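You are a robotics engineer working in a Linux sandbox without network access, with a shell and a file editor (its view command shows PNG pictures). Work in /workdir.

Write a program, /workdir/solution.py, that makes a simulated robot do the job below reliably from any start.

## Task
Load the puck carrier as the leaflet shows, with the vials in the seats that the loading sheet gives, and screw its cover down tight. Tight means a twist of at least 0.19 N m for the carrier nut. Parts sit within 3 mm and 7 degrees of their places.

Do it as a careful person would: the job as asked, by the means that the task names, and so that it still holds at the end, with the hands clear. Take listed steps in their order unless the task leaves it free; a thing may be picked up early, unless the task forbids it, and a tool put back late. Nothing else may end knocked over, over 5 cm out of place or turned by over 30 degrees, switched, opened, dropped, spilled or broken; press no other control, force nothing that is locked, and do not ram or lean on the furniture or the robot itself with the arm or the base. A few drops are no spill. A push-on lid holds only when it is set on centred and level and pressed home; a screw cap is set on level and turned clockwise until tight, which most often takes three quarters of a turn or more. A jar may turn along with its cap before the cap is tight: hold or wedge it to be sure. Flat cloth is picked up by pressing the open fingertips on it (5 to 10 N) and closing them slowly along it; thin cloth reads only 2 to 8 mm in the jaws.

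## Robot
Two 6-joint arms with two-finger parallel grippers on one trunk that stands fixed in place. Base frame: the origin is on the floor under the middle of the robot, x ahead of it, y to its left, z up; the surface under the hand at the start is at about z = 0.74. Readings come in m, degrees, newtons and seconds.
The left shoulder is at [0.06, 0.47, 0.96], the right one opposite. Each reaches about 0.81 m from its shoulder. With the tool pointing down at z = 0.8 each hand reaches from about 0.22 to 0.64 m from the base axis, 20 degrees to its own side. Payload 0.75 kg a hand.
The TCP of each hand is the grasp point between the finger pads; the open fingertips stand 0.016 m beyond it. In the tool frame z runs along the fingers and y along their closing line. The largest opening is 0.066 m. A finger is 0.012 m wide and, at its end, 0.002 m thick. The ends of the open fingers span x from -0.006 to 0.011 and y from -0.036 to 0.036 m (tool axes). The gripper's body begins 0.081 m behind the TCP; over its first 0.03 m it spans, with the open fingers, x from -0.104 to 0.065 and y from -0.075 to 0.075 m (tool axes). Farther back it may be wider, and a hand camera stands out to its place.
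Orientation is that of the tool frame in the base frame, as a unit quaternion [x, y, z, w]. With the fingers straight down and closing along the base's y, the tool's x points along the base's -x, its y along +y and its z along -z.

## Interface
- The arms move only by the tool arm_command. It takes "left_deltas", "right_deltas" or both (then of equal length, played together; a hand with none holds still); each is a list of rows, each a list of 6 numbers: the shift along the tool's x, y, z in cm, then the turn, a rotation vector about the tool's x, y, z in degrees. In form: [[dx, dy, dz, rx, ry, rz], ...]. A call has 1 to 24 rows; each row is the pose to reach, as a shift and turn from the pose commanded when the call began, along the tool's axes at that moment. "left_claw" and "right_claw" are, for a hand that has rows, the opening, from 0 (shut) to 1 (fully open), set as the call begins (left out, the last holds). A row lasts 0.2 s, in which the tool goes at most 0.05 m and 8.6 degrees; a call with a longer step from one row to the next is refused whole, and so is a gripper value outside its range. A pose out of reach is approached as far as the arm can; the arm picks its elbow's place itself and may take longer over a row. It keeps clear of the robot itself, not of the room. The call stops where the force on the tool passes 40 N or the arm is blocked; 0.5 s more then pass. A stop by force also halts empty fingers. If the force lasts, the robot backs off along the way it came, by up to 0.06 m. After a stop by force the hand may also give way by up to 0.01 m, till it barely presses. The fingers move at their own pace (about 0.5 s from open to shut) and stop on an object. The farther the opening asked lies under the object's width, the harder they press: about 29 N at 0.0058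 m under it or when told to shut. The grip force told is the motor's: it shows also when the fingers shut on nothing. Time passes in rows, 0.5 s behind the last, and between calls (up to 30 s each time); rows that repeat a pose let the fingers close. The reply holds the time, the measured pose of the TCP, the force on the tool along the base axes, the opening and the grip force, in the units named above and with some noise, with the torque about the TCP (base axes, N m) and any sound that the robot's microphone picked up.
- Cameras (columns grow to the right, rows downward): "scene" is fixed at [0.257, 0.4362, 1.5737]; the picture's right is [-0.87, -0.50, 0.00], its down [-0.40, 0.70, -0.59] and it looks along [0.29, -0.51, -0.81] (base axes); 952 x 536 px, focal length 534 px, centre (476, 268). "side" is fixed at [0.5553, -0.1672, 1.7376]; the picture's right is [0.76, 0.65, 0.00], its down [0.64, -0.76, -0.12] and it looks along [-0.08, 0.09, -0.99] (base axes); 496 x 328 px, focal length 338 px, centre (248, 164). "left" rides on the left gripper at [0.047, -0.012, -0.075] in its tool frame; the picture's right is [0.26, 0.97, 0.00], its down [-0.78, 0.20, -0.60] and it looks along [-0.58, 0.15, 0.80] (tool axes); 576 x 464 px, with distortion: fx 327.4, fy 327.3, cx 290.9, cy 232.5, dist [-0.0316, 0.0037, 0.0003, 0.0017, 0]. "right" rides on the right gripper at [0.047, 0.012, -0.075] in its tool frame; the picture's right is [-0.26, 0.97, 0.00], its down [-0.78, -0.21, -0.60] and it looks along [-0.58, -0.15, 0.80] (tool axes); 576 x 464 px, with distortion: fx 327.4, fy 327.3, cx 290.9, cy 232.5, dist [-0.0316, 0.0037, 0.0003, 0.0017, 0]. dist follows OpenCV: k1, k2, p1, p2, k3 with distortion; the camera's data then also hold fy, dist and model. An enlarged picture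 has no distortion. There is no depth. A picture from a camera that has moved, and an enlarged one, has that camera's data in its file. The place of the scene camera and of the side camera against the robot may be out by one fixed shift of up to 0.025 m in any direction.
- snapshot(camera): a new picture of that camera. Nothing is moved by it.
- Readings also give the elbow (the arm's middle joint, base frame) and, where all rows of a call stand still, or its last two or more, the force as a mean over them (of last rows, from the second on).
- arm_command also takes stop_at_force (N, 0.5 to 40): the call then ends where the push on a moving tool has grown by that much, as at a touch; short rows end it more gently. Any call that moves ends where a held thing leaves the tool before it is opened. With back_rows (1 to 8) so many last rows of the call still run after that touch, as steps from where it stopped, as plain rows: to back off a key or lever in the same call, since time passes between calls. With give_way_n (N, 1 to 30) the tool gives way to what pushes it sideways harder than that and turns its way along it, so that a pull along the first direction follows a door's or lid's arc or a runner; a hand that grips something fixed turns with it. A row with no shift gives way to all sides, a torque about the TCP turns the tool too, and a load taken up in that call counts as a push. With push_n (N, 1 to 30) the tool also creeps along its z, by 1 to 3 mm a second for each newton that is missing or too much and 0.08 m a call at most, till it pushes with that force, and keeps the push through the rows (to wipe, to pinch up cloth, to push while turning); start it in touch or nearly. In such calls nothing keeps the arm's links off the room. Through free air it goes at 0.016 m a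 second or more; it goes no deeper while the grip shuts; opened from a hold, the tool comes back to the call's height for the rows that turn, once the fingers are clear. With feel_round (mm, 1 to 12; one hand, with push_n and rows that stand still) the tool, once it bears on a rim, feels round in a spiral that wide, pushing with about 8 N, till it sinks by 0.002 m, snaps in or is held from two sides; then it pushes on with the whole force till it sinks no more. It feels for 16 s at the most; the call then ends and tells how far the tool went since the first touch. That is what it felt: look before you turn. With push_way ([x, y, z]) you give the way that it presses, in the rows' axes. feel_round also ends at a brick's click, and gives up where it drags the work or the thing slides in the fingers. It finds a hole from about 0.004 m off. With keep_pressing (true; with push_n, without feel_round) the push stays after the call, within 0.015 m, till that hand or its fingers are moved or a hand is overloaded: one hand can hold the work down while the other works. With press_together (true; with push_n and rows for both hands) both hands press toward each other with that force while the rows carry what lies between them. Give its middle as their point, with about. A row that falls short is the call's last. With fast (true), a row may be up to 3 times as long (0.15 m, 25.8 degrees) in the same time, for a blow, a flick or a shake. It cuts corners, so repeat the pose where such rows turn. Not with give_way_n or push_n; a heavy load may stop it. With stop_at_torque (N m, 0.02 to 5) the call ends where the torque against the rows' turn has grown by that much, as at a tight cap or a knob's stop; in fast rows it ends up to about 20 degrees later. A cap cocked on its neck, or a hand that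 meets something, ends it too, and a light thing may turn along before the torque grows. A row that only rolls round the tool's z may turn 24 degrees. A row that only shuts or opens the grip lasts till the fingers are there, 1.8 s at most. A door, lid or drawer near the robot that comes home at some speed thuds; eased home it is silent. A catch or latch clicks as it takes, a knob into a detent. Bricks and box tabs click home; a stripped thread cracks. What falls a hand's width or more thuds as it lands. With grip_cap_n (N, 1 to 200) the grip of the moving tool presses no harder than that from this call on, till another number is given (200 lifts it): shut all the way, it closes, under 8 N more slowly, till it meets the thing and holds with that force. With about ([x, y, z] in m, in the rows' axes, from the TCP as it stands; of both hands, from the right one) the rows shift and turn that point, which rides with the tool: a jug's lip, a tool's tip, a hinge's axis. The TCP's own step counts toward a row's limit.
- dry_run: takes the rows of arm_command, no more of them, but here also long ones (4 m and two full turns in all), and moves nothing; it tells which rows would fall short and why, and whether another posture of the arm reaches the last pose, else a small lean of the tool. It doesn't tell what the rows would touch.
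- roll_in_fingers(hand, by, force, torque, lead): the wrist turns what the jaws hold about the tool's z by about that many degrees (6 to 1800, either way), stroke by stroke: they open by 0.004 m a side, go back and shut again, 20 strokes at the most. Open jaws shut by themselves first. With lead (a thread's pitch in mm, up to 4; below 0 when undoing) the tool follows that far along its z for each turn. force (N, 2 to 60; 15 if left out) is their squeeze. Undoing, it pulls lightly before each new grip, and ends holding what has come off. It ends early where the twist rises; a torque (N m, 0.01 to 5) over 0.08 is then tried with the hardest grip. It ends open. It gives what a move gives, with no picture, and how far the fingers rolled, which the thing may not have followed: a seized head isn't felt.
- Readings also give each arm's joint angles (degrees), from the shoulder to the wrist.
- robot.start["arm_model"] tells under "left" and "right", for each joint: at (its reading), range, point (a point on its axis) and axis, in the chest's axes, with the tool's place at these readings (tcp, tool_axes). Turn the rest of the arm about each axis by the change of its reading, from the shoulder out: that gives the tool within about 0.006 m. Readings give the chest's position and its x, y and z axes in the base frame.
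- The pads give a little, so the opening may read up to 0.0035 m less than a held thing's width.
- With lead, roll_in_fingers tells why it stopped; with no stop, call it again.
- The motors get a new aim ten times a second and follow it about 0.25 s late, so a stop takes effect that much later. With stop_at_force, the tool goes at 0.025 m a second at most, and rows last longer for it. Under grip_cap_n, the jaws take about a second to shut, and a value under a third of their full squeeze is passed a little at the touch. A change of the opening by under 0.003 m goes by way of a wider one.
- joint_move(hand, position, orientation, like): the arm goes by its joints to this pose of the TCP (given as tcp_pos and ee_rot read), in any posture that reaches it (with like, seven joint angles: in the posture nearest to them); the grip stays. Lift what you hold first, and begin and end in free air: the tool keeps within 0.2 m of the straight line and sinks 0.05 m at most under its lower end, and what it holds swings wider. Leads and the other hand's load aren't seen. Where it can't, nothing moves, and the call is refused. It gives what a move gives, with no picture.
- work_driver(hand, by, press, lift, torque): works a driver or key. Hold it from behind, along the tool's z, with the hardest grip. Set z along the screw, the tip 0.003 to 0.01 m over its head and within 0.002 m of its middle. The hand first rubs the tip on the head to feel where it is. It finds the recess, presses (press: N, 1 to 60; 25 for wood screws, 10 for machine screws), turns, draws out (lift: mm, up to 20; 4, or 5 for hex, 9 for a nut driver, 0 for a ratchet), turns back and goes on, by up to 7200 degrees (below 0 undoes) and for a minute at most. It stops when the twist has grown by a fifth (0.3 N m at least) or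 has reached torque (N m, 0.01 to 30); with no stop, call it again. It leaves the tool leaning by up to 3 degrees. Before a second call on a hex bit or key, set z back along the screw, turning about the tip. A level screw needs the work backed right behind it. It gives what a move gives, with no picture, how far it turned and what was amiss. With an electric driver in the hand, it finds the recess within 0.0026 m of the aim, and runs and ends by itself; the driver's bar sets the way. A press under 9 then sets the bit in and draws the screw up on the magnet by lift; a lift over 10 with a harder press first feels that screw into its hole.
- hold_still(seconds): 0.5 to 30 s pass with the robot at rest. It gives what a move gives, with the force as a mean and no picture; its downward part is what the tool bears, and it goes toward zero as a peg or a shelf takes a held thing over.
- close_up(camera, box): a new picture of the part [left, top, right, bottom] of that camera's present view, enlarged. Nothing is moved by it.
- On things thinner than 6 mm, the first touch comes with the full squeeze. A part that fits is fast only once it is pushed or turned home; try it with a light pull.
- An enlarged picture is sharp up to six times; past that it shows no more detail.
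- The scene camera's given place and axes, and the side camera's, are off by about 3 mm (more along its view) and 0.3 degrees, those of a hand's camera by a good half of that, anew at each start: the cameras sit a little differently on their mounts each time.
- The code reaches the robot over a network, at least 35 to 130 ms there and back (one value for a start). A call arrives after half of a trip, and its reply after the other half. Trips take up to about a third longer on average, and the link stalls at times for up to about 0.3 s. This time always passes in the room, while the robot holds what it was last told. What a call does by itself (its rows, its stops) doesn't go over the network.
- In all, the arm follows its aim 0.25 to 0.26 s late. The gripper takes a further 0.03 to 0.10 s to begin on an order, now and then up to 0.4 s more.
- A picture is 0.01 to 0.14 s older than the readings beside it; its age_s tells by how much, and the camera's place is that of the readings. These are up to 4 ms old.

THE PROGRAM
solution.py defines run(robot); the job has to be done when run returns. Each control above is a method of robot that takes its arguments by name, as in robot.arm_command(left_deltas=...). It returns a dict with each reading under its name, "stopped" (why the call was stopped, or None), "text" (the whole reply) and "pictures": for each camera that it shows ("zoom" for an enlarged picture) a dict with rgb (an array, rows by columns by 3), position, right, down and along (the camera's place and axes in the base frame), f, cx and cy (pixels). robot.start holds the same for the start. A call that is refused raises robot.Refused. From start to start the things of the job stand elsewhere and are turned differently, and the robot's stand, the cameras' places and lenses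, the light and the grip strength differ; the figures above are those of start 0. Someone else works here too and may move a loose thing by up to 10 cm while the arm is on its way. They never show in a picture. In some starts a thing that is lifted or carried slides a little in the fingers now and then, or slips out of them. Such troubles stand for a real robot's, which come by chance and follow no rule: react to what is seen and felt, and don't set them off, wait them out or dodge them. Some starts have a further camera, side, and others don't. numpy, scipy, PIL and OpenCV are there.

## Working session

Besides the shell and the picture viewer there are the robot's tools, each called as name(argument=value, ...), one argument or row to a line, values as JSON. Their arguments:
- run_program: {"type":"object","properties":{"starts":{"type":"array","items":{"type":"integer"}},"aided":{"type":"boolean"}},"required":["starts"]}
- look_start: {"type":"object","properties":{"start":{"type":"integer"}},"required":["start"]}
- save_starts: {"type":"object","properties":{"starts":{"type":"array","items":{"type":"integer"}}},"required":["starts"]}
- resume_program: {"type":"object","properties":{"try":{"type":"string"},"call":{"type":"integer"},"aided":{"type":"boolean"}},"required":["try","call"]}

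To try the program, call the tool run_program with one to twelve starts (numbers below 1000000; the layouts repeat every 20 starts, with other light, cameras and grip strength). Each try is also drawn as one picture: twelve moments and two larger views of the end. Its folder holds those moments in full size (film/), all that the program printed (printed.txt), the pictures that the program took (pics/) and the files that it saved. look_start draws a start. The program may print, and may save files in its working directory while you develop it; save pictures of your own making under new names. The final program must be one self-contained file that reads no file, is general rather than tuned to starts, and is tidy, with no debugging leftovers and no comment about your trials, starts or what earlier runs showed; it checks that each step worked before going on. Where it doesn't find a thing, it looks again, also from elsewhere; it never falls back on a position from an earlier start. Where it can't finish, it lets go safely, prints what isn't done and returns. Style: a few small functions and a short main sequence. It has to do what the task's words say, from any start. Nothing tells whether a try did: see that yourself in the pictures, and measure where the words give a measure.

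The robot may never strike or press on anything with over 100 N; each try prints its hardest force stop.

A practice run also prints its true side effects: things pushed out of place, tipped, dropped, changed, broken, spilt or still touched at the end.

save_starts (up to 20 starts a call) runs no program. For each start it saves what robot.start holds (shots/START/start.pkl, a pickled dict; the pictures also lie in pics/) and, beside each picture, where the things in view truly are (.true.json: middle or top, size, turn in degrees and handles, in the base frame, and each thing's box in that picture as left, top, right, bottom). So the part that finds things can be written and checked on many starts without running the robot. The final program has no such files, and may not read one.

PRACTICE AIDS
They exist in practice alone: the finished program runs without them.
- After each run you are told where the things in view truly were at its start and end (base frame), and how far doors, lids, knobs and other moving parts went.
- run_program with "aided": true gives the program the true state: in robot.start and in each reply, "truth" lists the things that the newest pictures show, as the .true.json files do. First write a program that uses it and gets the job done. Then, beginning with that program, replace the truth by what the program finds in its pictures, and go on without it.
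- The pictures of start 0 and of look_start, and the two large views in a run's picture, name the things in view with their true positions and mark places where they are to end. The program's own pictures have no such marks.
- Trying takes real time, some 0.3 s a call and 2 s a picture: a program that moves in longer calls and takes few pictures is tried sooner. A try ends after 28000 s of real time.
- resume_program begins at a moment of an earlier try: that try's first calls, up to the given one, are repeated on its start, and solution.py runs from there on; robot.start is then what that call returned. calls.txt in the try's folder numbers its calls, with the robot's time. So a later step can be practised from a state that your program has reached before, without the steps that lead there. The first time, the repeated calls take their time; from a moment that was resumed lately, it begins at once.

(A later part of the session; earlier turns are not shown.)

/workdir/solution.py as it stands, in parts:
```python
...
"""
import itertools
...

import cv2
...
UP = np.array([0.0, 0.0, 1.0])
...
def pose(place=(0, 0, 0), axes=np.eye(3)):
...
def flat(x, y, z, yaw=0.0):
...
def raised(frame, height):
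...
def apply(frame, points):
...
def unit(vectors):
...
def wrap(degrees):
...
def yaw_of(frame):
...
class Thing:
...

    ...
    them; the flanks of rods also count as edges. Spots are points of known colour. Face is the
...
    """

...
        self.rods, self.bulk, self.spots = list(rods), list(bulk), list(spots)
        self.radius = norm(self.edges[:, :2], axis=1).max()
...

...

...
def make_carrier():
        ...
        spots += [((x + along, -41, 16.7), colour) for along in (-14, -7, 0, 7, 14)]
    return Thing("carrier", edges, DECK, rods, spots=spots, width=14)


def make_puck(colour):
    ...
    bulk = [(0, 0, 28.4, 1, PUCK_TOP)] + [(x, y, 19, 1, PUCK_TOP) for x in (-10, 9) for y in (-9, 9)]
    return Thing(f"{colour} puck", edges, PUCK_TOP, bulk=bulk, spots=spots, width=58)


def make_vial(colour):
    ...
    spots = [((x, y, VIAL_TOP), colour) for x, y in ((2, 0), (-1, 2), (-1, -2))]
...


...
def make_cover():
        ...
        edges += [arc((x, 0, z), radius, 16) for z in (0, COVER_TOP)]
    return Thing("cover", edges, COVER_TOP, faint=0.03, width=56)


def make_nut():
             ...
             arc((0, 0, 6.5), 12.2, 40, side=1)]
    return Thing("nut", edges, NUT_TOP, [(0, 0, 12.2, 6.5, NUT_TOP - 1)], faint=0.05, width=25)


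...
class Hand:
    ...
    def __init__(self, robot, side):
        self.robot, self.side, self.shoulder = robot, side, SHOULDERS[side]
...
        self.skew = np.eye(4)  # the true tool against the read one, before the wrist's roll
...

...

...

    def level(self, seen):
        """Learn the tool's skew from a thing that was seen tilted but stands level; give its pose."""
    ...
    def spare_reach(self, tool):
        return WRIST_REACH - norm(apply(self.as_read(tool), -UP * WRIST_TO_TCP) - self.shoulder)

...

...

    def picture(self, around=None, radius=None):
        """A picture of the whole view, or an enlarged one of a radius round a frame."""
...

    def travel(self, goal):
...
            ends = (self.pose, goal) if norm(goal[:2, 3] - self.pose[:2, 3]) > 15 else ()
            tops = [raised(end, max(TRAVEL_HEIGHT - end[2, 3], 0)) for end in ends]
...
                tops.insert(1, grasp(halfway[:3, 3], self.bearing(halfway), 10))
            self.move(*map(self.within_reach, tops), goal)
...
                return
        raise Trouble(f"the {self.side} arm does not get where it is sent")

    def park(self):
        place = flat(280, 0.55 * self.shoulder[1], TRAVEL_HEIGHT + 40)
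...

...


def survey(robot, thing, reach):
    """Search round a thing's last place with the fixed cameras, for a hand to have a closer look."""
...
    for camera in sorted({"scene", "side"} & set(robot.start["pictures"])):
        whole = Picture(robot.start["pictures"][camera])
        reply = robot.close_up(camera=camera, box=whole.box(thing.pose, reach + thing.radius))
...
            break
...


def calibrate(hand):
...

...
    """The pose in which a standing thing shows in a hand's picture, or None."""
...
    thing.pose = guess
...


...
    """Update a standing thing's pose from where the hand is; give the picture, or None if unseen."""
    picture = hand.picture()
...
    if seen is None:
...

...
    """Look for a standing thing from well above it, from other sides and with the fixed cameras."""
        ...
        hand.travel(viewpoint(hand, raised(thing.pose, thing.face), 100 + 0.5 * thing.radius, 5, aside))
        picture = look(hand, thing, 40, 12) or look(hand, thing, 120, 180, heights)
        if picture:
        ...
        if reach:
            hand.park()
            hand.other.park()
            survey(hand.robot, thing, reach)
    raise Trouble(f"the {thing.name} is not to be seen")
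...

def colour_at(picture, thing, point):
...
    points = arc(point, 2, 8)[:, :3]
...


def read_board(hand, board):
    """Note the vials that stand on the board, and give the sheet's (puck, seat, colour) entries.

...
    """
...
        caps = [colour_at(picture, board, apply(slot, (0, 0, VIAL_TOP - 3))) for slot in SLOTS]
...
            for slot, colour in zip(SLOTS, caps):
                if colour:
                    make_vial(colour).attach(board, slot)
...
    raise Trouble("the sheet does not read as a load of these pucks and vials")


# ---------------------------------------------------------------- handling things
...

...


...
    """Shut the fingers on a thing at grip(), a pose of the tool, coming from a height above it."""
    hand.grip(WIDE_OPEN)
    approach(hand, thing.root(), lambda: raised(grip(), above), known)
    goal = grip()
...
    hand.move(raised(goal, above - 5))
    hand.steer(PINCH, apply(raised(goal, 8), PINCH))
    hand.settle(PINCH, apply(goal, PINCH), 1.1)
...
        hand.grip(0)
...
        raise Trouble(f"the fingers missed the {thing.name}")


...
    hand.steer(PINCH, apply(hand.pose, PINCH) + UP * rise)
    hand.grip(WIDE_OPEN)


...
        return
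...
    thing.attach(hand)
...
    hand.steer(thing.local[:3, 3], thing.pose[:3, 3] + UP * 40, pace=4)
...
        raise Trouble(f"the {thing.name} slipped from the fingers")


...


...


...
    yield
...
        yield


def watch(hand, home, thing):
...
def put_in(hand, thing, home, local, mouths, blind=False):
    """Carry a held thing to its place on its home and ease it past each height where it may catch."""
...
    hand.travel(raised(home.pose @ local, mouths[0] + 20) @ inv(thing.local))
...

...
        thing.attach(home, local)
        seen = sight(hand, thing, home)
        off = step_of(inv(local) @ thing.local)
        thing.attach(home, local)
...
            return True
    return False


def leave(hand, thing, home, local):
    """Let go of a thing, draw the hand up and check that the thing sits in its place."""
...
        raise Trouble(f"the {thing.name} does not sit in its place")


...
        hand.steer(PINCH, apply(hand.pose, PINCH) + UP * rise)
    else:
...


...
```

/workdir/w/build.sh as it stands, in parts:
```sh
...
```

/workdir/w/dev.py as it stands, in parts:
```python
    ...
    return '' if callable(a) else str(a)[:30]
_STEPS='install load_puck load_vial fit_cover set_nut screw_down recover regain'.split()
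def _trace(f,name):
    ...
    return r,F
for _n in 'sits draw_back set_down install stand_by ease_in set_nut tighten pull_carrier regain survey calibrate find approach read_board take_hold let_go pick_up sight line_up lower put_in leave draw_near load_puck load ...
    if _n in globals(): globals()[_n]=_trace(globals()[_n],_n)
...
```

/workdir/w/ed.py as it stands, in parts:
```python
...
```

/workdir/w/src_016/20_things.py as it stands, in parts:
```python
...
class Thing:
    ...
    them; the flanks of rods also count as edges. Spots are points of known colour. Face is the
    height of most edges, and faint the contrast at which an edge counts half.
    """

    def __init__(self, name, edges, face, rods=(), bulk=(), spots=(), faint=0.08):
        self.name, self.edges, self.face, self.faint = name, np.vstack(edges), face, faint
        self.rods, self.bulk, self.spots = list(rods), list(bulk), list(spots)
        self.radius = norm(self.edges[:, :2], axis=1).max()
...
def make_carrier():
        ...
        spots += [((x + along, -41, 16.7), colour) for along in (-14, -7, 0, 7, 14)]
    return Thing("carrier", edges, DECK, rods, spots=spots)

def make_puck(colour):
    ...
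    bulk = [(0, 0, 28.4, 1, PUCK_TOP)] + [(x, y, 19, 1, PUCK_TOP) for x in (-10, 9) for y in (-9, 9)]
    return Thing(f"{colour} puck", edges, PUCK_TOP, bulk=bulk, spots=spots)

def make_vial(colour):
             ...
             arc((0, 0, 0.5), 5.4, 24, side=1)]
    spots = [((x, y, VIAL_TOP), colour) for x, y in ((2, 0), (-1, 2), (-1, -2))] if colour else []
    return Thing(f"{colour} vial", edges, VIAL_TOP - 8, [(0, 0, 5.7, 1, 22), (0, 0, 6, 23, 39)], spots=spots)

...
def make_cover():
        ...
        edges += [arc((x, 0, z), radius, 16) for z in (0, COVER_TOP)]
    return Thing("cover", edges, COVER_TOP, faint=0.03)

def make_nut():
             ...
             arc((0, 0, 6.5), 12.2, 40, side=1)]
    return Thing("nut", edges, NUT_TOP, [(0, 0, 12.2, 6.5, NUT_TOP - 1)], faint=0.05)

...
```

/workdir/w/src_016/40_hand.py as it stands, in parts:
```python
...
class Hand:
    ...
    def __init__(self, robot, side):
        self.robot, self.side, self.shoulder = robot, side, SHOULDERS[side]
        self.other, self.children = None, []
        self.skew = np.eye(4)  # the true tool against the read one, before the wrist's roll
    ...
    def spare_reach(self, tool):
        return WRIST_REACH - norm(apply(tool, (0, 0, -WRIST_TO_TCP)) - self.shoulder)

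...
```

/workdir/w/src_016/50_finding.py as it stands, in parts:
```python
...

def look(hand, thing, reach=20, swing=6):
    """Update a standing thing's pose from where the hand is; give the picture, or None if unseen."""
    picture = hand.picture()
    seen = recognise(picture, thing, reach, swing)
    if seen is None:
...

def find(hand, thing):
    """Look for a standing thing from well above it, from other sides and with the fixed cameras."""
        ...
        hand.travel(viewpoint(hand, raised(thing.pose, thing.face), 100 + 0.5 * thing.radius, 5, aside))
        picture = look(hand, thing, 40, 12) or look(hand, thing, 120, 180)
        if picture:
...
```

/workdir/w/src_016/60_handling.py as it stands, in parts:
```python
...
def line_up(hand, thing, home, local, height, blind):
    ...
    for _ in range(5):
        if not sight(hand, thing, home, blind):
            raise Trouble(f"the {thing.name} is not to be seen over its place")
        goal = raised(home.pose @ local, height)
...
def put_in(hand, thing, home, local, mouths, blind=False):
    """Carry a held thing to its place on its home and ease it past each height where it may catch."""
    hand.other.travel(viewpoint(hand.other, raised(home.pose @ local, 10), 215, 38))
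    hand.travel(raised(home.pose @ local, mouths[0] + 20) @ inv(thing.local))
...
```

```bash
cd /workdir; cp -r w/src w/src_016; python3 - <<'E'
exec(open('w/ed.py').read())
sub('00','import itertools\n','import itertools\nfrom contextlib import suppress\n')
# things
sub('20','''    height of most edges, and faint the contrast at which an edge counts half.
    """

    def __init__(self, name, edges, face, rods=(), bulk=(), spots=(), faint=0.08):
        self.name, self.edges, self.face, self.faint = name, np.vstack(edges), face, faint
''','''    height of most edges, faint the contrast at which an edge counts half, and width what the
    fingers span on it.
    """

    def __init__(self, name, edges, face, rods=(), bulk=(), spots=(), faint=0.08, width=None):
        self.name, self.edges, self.face, self.faint, self.width = name, np.vstack(edges), face, faint, width
''')
sub('20','DECK, rods, spots=spots)','DECK, rods, spots=spots, width=14)')
sub('20','bulk=bulk, spots=spots)','bulk=bulk, spots=spots, width=58)')
sub('20','''    return Thing(f"{colour} vial", edges, VIAL_TOP - 8, [(0, 0, 5.7, 1, 22), (0, 0, 6, 23, 39)], spots=spots)''',
'''    rods = [(0, 0, 5.7, 1, 22), (0, 0, 6, 23, 39)]
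    return Thing(f"{colour} vial", edges, VIAL_TOP - 8, rods, spots=spots, width=12)''')
sub('20',' if colour else []','')
sub('20','faint=0.03)','faint=0.03, width=56)')
sub('20','faint=0.05)','faint=0.05, width=25)')
# hand
sub('40','self.other, self.children = None, []','self.other, self.children, self.picked_at = None, [], None')
sub('40','''    def level(self, seen):''','''    def as_read(self, tool):
        """What the motors would read with the tool at a pose."""
        roll = flat(0, 0, 0, self.joints[5] + self.swing(self.read) - self.swing(tool))
        return tool @ roll.T @ inv(self.skew) @ roll

    def level(self, seen):''')
sub('40','norm(apply(tool, (0, 0, -WRIST_TO_TCP)) - self.shoulder)','norm(apply(self.as_read(tool), -UP * WRIST_TO_TCP) - self.shoulder)')
sub('40','''    def picture(self, around''','''    def spans(self, thing):
        return -3.5 < self.opening - thing.width < 1.5

    def picture(self, around''')
fn('40','travel','''
    def travel(self, goal):
        """Go to a pose, over the tops of all parts unless it is close by; the other hand makes way."""
        if norm(goal[:2, 3] - self.other.pose[:2, 3]) < 130:
            self.other.park()
        for _ in range(2):
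            ends = (self.pose, goal) if norm(goal[:2, 3] - self.pose[:2, 3]) > 15 else ()
            tops = [raised(end, max(TRAVEL_HEIGHT - end[2, 3], 0)) for end in ends]
            if abs(self.swing(goal) - self.swing(self.pose)) > 130:
                halfway = flat(*(self.pose + goal)[:2, 3] / 2, TRAVEL_HEIGHT)
                tops.insert(1, grasp(halfway[:3, 3], self.bearing(halfway), 10))
            self.move(*map(self.within_reach, tops), goal)
            if norm(goal[:3, 3] - self.pose[:3, 3]) < 40:
                return
        raise Trouble(f"the {self.side} arm does not get where it is sent")
''')
# finding
sub('50','''

def survey(''','''

FAR_END = 680  # the hands reach no farther ahead; what shows beyond is a drawing on the leaflet
LEDGES = (6, 24, 42, 62)  # heights over the table near which a fallen thing may come to rest


def survey(''')
fn('50','survey','''
def survey(robot, thing, reach):
    """Search round a thing's last place with the fixed cameras, for a hand to have a closer look."""
    best, found = 0.8 * FOUND, thing.pose
    for camera in sorted({"scene", "side"} & set(robot.start["pictures"])):
        whole = Picture(robot.start["pictures"][camera])
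        reply = robot.close_up(camera=camera, box=whole.box(thing.pose, reach + thing.radius))
        rating, seen = locate(Picture(reply["pictures"]["zoom"]), thing, reach, 180, (20, 20, 8, 0.3, 0.3, 10))
        if rating > best and seen[0, 3] < FAR_END:
            best, found = rating, flat(*seen[:2, 3], thing.pose[2, 3], yaw_of(seen))
        if best > FOUND + 0.12:
            break
    thing.pose = found
''')
fn('50','recognise','''
def recognise(picture, thing, reach, swing, heights=()):
    """The pose in which a standing thing shows in a hand's picture, or None."""
    guess, tilt, results = thing.pose, thing.radius / 50, [(FOUND, None)]
    for z in TABLE + np.array(heights) if heights else [guess[2, 3]]:
        thing.pose = raised(guess, z - guess[2, 3])
        results.append(locate(picture, thing, reach, swing, (15, 15, 10, tilt, tilt, 10 if swing else 0.1)))
    thing.pose = guess
    return max(results, key=lambda result: result[0])[1]
''')
sub('50','def look(hand, thing, reach=20, swing=6):','def look(hand, thing, reach=20, swing=6, heights=()):')
sub('50','seen = recognise(picture, thing, reach, swing)','seen = recognise(picture, thing, reach, swing, heights)')
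sub('50','def find(hand, thing):','def find(hand, thing, heights=()):')
sub('50','look(hand, thing, 120, 180)','look(hand, thing, 120, 180, heights)')
sub('50','''            hand.park()
            survey''','''            hand.park()
            hand.other.park()
            survey''')
fn('50','colour_at','''
def colour_at(picture, thing, point):
    """The colour round a point of a thing."""
    points = arc(point, 2, 8)[:, :3]
    tone = np.median(picture.sample(picture.pixels(thing.pose, points)), axis=0)
    return colour_of(tone) if in_sight(picture, thing, points).all() else "hidden"
''')
fn('50','read_board','''
def read_board(hand, board):
    """Note the vials that stand on the board, and give the sheet's (puck, seat, colour) entries.

    A reading counts once it makes sense and has been made from two sides.
    """
    readings = []
    for aside in (0, -20, 20, -40, 40):
        picture = approach(hand, board, lambda: viewpoint(hand, board.pose, 190, 0, aside), bool(readings))
        caps = [colour_at(picture, board, apply(slot, (0, 0, VIAL_TOP - 3))) for slot in SLOTS]
        rings = [colour_at(picture, board, apply(diagram, (32, 0, 0))) for diagram in DIAGRAMS]
        dots = [colour_at(picture, board, apply(diagram, (*seat, 0))) for diagram in DIAGRAMS for seat in SEATS]
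        stocked = all(dots.count(colour) <= caps.count(colour) for colour in dots if colour)
        if stocked and set(rings) == set(WELLS) and "hidden" not in dots and (caps, rings, dots) in readings:
            for slot, colour in zip(SLOTS, caps):
                if colour:
                    make_vial(colour).attach(board, slot)
            return [(*place, colour) for place, colour in zip(itertools.product(rings, SEATS), dots) if colour]
        readings.append((caps, rings, dots))
    raise Trouble("the sheet does not read as a load of these pucks and vials")
''')
# handling
fn('60','take_hold','''
def take_hold(hand, thing, grip, above, known=False):
    """Shut the fingers on a thing at grip(), a pose of the tool, coming from a height above it."""
    hand.grip(WIDE_OPEN)
    approach(hand, thing.root(), lambda: raised(grip(), above), known)
    goal = grip()
    hand.grip(thing.width + 16)
    hand.move(raised(goal, above - 5))
    hand.steer(PINCH, apply(raised(goal, 8), PINCH))
    hand.settle(PINCH, apply(goal, PINCH), 1.1)
    if norm(apply(goal, PINCH) - apply(hand.pose, PINCH)) < 3:
        hand.grip(0)
    if not hand.spans(thing):
        raise Trouble(f"the fingers missed the {thing.name}")
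''')
fn('60','let_go','''
def let_go(hand, rise, gap=7):
    """Open the fingers a little, draw them up, and only then open them wide."""
    hand.grip(hand.opening + gap)
    hand.steer(PINCH, apply(hand.pose, PINCH) + UP * rise)
    hand.grip(WIDE_OPEN)
''')
fn('60','pick_up','''
def pick_up(hand, thing, grip, known=False):
    if thing.parent is hand:
        return
    take_hold(hand, thing, grip, 28, known)
    thing.attach(hand)
    hand.picked_at = thing.pose
    hand.steer(thing.local[:3, 3], thing.pose[:3, 3] + UP * 40, pace=4)
    if not hand.spans(thing):
        raise Trouble(f"the {thing.name} slipped from the fingers")


def set_down(hand, thing, place):
    """Lower a held thing by feel onto a free place and let go of it."""
    hand.travel(raised(place, 25) @ inv(thing.local))
    hand.settle(thing.local[:3, 3], raised(place, 14)[:3, 3], 0.8)
    hand.push(thing.local[:3, 3], raised(place, -6)[:3, 3])
    thing.attach(None)
    let_go(hand, 45)


def stand_by(hand, place, aside=0):
    """Post the idle hand where its camera sees a place from the side."""
    hand.travel(viewpoint(hand, raised(place, 10), 215, 38, aside))


def viewpoints(hand, place):
    """Yield once for the idle hand's present post, and once more after moving it to either side."""
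    yield
    for aside in (15, -15):
        stand_by(hand, place, aside)
        yield
''')
sub('60','''        if not sight(hand, thing, home, blind):
            raise''','''        if not hand.spans(thing):
            raise Trouble(f"the {thing.name} slipped from the fingers")
        if not any(sight(hand, thing, home, blind) for _ in viewpoints(hand.other, home.pose @ local)):
            raise''')
sub('60','hand.other.travel(viewpoint(hand.other, raised(home.pose @ local, 10), 215, 38))','stand_by(hand.other, home.pose @ local)')
fn('60','leave','''
def sits(hand, thing, home, local):
    """Tell by eye whether a thing is down in its place."""
    for _ in viewpoints(hand.other, home.pose @ local):
        thing.attach(home, local)
        seen = sight(hand, thing, home)
        off = step_of(inv(local) @ thing.local)
        thing.attach(home, local)
        if seen and norm(off[:2]) < 3 and -5 < off[2] < 2.8 and norm(off[3:5]) < 6.5:
            return True
    return False


def leave(hand, thing, home, local):
    """Let go of a thing, draw the hand up and check that the thing sits in its place."""
    thing.attach(None)
    let_go(hand, 45)
    if not sits(hand, thing, home, local):
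        thing.attach(None)
        raise Trouble(f"the {thing.name} does not sit in its place")


def draw_back(hand):
    """After a trouble, note what the hand has lost, let go of what it does not carry, and lift it."""
    for thing in hand.children:
        if not hand.spans(thing):
            thing.attach(None)
            thing.pose = flat(*thing.pose[:2, 3], TABLE + LEDGES[0], yaw_of(thing.pose))
    rise = np.clip(TRAVEL_HEIGHT - hand.pose[2, 3], 0, 70)
    if hand.children:
        hand.steer(PINCH, apply(hand.pose, PINCH) + UP * rise)
    else:
        let_go(hand, rise)
''')
E
cat > w/src/70_job.py <<'E'


# ---------------------------------------------------------------- the steps

WORK_SPOT = np.array([325.0, 5.0])  # where both hands reach the whole carrier from above
NUT_GRIP = (0, 0, NUT_TOP - 7)
LEAD_IN = 4.8  # how far the nut slides onto the stud before its thread begins
STROKE_END = 142
FIRM_TWIST, LEAST_TWIST = 0.28, 0.23  # N m as read, which includes the wrist's own friction


def pull_carrier(hand, carrier, spot):
    """Slide the carrier some way towards a spot, held low on its post with a pad facing the pull."""
    def merit(tool):
        facing = abs(tool[:2, 1] @ unit(spot - carrier.pose[:2, 3]))
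        return (min(clearance(tool, 26, carrier.family()), 5) + min(hand.spare_reach(raised(tool, 70)), 0)
                - np.degrees(np.arccos(min(facing, 1))) / (40 if carrier.children else 8) + tilt_of(tool) / 10)

    def grip():
        headings = hand.bearing(carrier.pose) + np.arange(-45, 46, 5) * (2 if carrier.children else 1)
        point = 2, 0, 12 + (WELL_FLOOR + PUCK_TOP if carrier.children else DECK)
        return max((flat(*carrier.pose[:3, 3], heading) @ grasp(point, 0, lean)
                    for heading in headings for lean in range(10, 51, 4)), key=merit)

    take_hold(hand, carrier, grip, 70)
    way, held = spot - carrier.pose[:2, 3], inv(hand.pose) @ carrier.pose
    hand.push(PINCH, apply(hand.pose, PINCH) + np.r_[unit(way) * (min(norm(way), 120) + 30), 0], pace=7)
    carrier.pose = flat(*(hand.pose @ held)[:2, 3], TABLE, yaw_of(hand.pose @ held))
    let_go(hand, 70, gap=16)
    if not look(hand, carrier, 25, 60):
        find(hand, carrier)


def draw_near(hands, carrier, lane, within):
    """Slide the carrier along the lane between the boards to where both hands reach all of it."""
    for hand in hands * 4:
        if norm(WORK_SPOT - carrier.pose[:2, 3]) < within:
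            return
        hand.other.park()
        pull_carrier(hand, carrier, np.array([WORK_SPOT[0] + 50, lane]) if carrier.pose[0, 3] > 450 else WORK_SPOT)
    raise Trouble("the carrier does not come within reach")


def load_puck(hand, puck, carrier, well):
    def strain(held):
        return max(abs(hand.swing(place @ held) + 20) for place in (puck.pose, carrier.pose @ well))

    holds = [grasp((0, 0, PUCK_TOP - 6), heading, 8) for heading in (0, 180)]
    pick_up(hand, puck, lambda: puck.pose @ min(holds, key=strain))
    put_in(hand, puck, carrier, well, (PIN_TOP - WELL_FLOOR, DECK - WELL_FLOOR), blind=True)
    leave(hand, puck, carrier, well)


def load_vial(hand, vial, puck, seat):
    def grip():
        vial.pose = flat(*vial.pose[:3, 3], hand.bearing(vial.pose))
        return leaning(hand, vial.pose @ pose(UP * (VIAL_TOP - 7)), 20)

    def merit(local):
        tool = puck.pose @ local @ inv(vial.local)
        return (min(clearance(tool, 18, puck.root().family()), 6) + min(hand.spare_reach(raised(tool, 90)), 0)
                - abs(hand.swing(tool)) / 40)

    pick_up(hand, vial, grip, known=True)
    ahead = hand.bearing(puck.pose @ seat) - yaw_of(puck.pose)
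    local = max((seat @ flat(0, 0, 0, ahead + aside) for aside in range(-80, 61, 10)), key=merit)
    stand_by(hand.other, puck.pose @ seat)
    approach(hand, puck.root(), lambda: raised(puck.pose @ local, STUD_TOP - 4) @ inv(vial.local), known=True)
    put_in(hand, vial, puck, local, (PUCK_TOP - SEAT_FLOOR,))
    leave(hand, vial, puck, local)


def fit_cover(hand, cover, carrier, local):
    def handy_end(frame):
        return flat(0, 0, 0, 180 * (abs(wrap(yaw_of(frame) - hand.bearing(frame) + 30)) > 90))

    def grip():
        cover.pose = cover.pose @ handy_end(cover.pose)
        return leaning(hand, cover.pose @ pose(UP * COVER_TOP / 2), 20)

    pick_up(hand, cover, grip)
    carrier.faint = cover.faint
    local = local @ handy_end(carrier.pose)
    put_in(hand, cover, carrier, local, (STUD_TOP - POST_TOP, PIN_TOP - POST_TOP))
    leave(hand, cover, carrier, local)


def nut_grip(hand, nut):
    nut.pose = flat(*nut.pose[:3, 3], hand.bearing(nut.pose))
    return nut.pose @ grasp(NUT_GRIP, 0, 0)


def set_nut(hand, nut, carrier, local):
    """Set the nut level on its stud and start its thread."""
    pick_up(hand, nut, lambda: nut_grip(hand, nut))
    local = local @ flat(0, 0, 0, hand.other.bearing(carrier.pose) - 170 - yaw_of(carrier.pose))
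    put_in(hand, nut, carrier, local, (LEAD_IN,))
    hand.roll(STROKE_END - hand.joints[5], 12, sink=2, stop_at_torque=0.12)
    nut.attach(None)
    hand.grip(44)
    hand.roll(-hand.joints[5], 23)
    leave(hand, nut, carrier, local)


def tighten(hand):
    """Turn on in small steps until the twist is firm; give the greatest twist that lasted."""
    greatest = before = 0
    for _ in range(7):
        twist = hand.roll(4, 5)[f"{hand.side}_moment"][2]
        greatest, before = max(greatest, (before + twist) / 2), twist
        if greatest > FIRM_TWIST:
            break
    return greatest


def screw_down(hand, nut, carrier):
    """Run the nut down its stud stroke by stroke and tighten it on the cover."""
    seat, twists = flat(0, 0, POST_TOP + COVER_TOP), [0]
    stand_by(hand.other, nut.pose)
    take_hold(hand, nut, lambda: nut_grip(hand, nut), 28, known=True)
    for _ in range(18):
        hand.grip(44)
        hand.roll(7 * len(twists) - STROKE_END - hand.joints[5], 23)
        if not any(sight(hand, nut, carrier) for _ in viewpoints(hand.other, nut.pose)):
            raise Trouble("the nut is not to be seen on its stud")
        hand.settle(PINCH, apply(nut.pose, NUT_GRIP), 1)
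        hand.grip(0)
        if not hand.roll(STROKE_END - hand.joints[5], 12, sink=2, stop_at_torque=0.12)["stopped"]:
            continue
        if nut.local[2, 3] > seat[2, 3] + 2.8:
            hand.roll(-STROKE_END - hand.joints[5], 12)
            continue
        twists.append(tighten(hand))
        if max(twists) > (FIRM_TWIST if len(twists) < 6 else LEAST_TWIST):
            let_go(hand, 45)
            if sits(hand, nut, carrier, seat):
                return
            break
    raise Trouble("the nut does not get tight on the cover")
E
cat > w/src/80_run.py <<'E'


# ---------------------------------------------------------------- the job

def persist(hand, step, regain=None):
    """Carry out a step; after a trouble draw the hands back, regain the overview and begin it anew."""
    for attempt in range(6):
        try:
            if attempt:
                draw_back(hand)
                draw_back(hand.other)
            if attempt and regain:
                regain()
            return step()
        except Trouble as trouble:
            print(f"Trouble: {trouble}.")
    raise Trouble("a step fails again and again")


def install(step, hand, thing, home, local):
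    """Get a thing into its place on its home, though it may slip or the carrier may be moved."""
    def regain():
        carrier, last_seen = home.root(), thing.pose
        free = [each for each in (hand, hand.other) if not each.children]
        find(free[0], carrier)
        draw_near(free, carrier, WORK_SPOT[1], 45)
        if thing.parent is None:
            stand_by(hand.other, home.pose @ local)
            find(hand, carrier)
            if not sits(hand, thing, home, local):
                thing.attach(None)
                thing.pose = last_seen
                find(hand, thing, LEDGES)

    persist(hand, lambda: thing.parent is home or step(hand, thing, home, local), regain)


def take_stock(robot):
    """The parts, placed roughly by the fixed cameras; the faint ones are sought beside the pucks."""
    def place(thing, near, height, reach):
        thing.pose = flat(*np.mean([other.pose[:2, 3] for other in near] or [(500, 0)], axis=0), TABLE + height)
        survey(robot, thing, reach)
        return thing

    carrier, board = place(make_carrier(), [], 0, 400), place(make_board(), [], 0, 400)
    pucks = {colour: place(make_puck(colour), [], BOARD_TOP, 400) for colour in WELLS}
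    cover = place(make_cover(), pucks.values(), BOARD_TOP + 7, 200)
    nut = place(make_nut(), [cover, *pucks.values()], BOARD_TOP, 110)
    return carrier, board, pucks, cover, nut


def load_carrier(robot, left, right):
    """Do the job, yielding the name of each stage as it is done."""
    for hand in (left, right):
        hand.park()
        calibrate(hand)
    carrier, board, pucks, cover, nut = take_stock(robot)
    entries = persist(right, lambda: read_board(right, board))
    persist(right, lambda: draw_near([right, left], carrier, (board.pose[1, 3] + nut.pose[1, 3]) / 2, 22))
    for colour, puck in pucks.items():
        install(load_puck, left, puck, carrier, WELLS[colour])
    yield "pucks"
    for puck, seat, colour in entries:
        vial = next(vial for vial in board.children if vial.name == f"{colour} vial")
        install(load_vial, right, vial, pucks[puck], flat(*seat, SEAT_FLOOR))
    yield "vials"
    install(fit_cover, left, cover, carrier, flat(0, 0, POST_TOP))
    yield "cover"
    install(set_nut, left, nut, carrier, flat(0, 0, STUD_TOP - LEAD_IN))
    persist(left, lambda: screw_down(left, nut, carrier))
    yield "nut"


def run(robot):
    left, right = Hand(robot, "left"), Hand(robot, "right")
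    left.other, right.other = right, left
    to_do = ["pucks", "vials", "cover", "nut"]
    try:
        for stage in load_carrier(robot, left, right):
            to_do.remove(stage)
        print("The carrier is loaded and its nut is tight.")
    except (Trouble, robot.Refused) as trouble:
        print(f"Giving up, since {trouble}. Not done: {', '.join(to_do)}.")
    for hand in (left, right):
        with suppress(Trouble, robot.Refused):
            draw_back(hand)
            for thing in hand.children:
                set_down(hand, thing, hand.picked_at)
            hand.park()
E
python3 - <<'E'
exec(open('/workdir/w/ed.py').read())
sub('60','''def take_hold(''','''def leaning(hand, frame, least):
    """A grasp of a frame's origin that leans along its x no more than the arm's reach asks for."""
    tools = [frame @ grasp((0, 0, 0), 0, lean) for lean in range(least, 45, 4)]
    return next((tool for tool in tools if hand.spare_reach(raised(tool, 40)) > 0), tools[-1])


def take_hold(''')
sub('/workdir/w/dev.py',"'ease_in set_nut","'sits draw_back set_down install stand_by ease_in set_nut")
sub('/workdir/w/dev.py',"_STEPS='load_puck","_STEPS='install load_puck")
E
w/build.sh; python3 -m pyflakes solution.py | head; grep -h "pick_up left nut" -A12 runs/016_start{6,9,11,13}/log.txt | grep "locate" | cut -c1-130
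```

```text
 743.4       locate c399 P140 nut (40, 12) r=0.51 [523.9 219.7 758.8 28.5 3.0] d [1.4 1.9 6.8 -2.1 -2.2 6.0] 0.4s
 745.8      locate c400 P141 nut (20, 6) r=0.51 [524.5 224.4 754.1 -22.7 0.0] d [4.5 5.5 -2.4 0.0 -0.0 5.8] 0.2s
 747.1      locate c401 P142 nut (20, 6) r=0.49 [528.2 224.4 747.3 -21.9 0.0] d [3.3 1.8 -6.8 0.0 -0.0 6.0] 0.2s
 748.2      locate c402 P143 nut (20, 6) r=0.51 [524.9 225.7 754.6 -27.8 0.0] d [-3.5 -0.4 7.3 0.0 -0.0 -0.1] 0.2s
 650.4       locate c402 P134 nut (40, 12) r=0.54 [538.0 234.4 757.7 -124.7 3.0] d [10.1 -13.9 5.7 2.9 0.7 -12.2] 0.3s
 652.8      locate c403 P135 nut (20, 6) r=0.51 [539.3 233.3 751.4 -26.4 0.0] d [8.2 0.9 -4.8 0.0 -0.0 0.0] 0.2s
 653.8      locate c404 P136 nut (20, 6) r=0.52 [538.8 233.7 753.6 -26.1 0.0] d [-0.6 0.2 2.2 0.0 -0.0 0.2] 0.2s
 729.9       locate c424 P138 nut (40, 12) r=0.51 [519.0 260.1 763.0 55.5 3.0] d [-1.0 -5.1 11.0 2.9 0.7 -12.0] 0.4s
 732.5      locate c425 P139 nut (20, 6) r=0.54 [527.0 256.2 758.5 -28.7 0.0] d [3.1 -1.2 -7.4 -0.0 -0.0 -4.3] 0.1s
 733.5      locate c426 P140 nut (20, 6) r=0.53 [527.0 256.2 757.6 -30.3 0.0] d [-0.0 -0.1 -0.9 -0.0 -0.0 -5.7] 0.1s
 724.9       locate c424 P138 nut (40, 12) r=0.47 [521.5 223.9 761.5 -0.8 0.0] d [6.5 -6.8 9.5 -0.0 0.0 -12.0] 0.5s
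 727.6      locate c425 P139 nut (20, 6) r=0.52 [524.1 219.3 756.6 -34.6 0.0] d [4.5 -2.9 -4.9 -0.0 -0.0 -6.5] 0.3s
 728.9      locate c426 P140 nut (20, 6) r=0.53 [523.8 218.7 756.2 -27.6 0.0] d [0.0 -0.6 -0.4 -0.0 -0.0 0.8] 0.3s
python3.13: No module named pyflakes
```

```bash
cd /workdir; ls w/src; python3 - <<'E'
exec(open('w/ed.py').read())
sub('60','''        off = step_of(inv(local) @ thing.local)
        thing.attach(home, local)
''','''        off = step_of(inv(local) @ thing.local)
''')
fn('60','take_hold','''
def reach_for(hand, thing, grip, above, known):
    """Lower the open fingers round a thing to grip(), a pose of the tool; tell if they get there."""
    approach(hand, thing.root(), lambda: raised(grip(), above), known)
    goal = grip()
    hand.grip(thing.width + 16)
    hand.move(raised(goal, above - 5))
    hand.steer(PINCH, apply(raised(goal, 8), PINCH))
    hand.settle(PINCH, apply(goal, PINCH), 1.1)
    return norm(apply(goal, PINCH) - apply(hand.pose, PINCH)) < 3


def take_hold(hand, thing, grip, above, known=False):
    if reach_for(hand, thing, grip, above, known):
        hand.grip(0)
    if not hand.spans(thing):
        raise Trouble(f"the fingers missed the {thing.name}")
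''')
sub('70','take_hold(hand, nut, lambda: nut_grip(hand, nut), 28, known=True)','reach_for(hand, nut, lambda: nut_grip(hand, nut), 28, known=True)')
E
w/build.sh; cat > w/names.py <<'E'
# undefined and unused names in a file
import ast,builtins,sys
t=ast.parse(open(sys.argv[1]).read())
st={n.id for n in ast.walk(t) if isinstance(n,ast.Name) and not isinstance(n.ctx,ast.Load)}|{n.name for n in ast.walk(t) if isinstance(n,(ast.FunctionDef,ast.ClassDef))}|{n.arg for n in ast.walk(t) if isinstance(n,ast.arg)}|{(n.asname or n.name) for n in ast.walk(t) if isinstance(n,ast.alias)}|{n.name for n in ast.walk(t) if isinstance(n,ast.ExceptHandler) and n.name}
ld={n.id for n in ast.walk(t) if isinstance(n,ast.Name) and isinstance(n.ctx,ast.Load)};at={n.attr for n in ast.walk(t) if isinstance(n,ast.Attribute)}
print('undefined',ld-st-set(dir(builtins)));print('unused',st-ld-at)
E
python3 w/names.py solution.py
```

```text
00_head.py
10_geometry.py
20_things.py
30_vision.py
40_hand.py
50_finding.py
60_handling.py
70_job.py
80_run.py
undefined set()
unused {'_restore', 'kw', '_', '__getattr__'}
```

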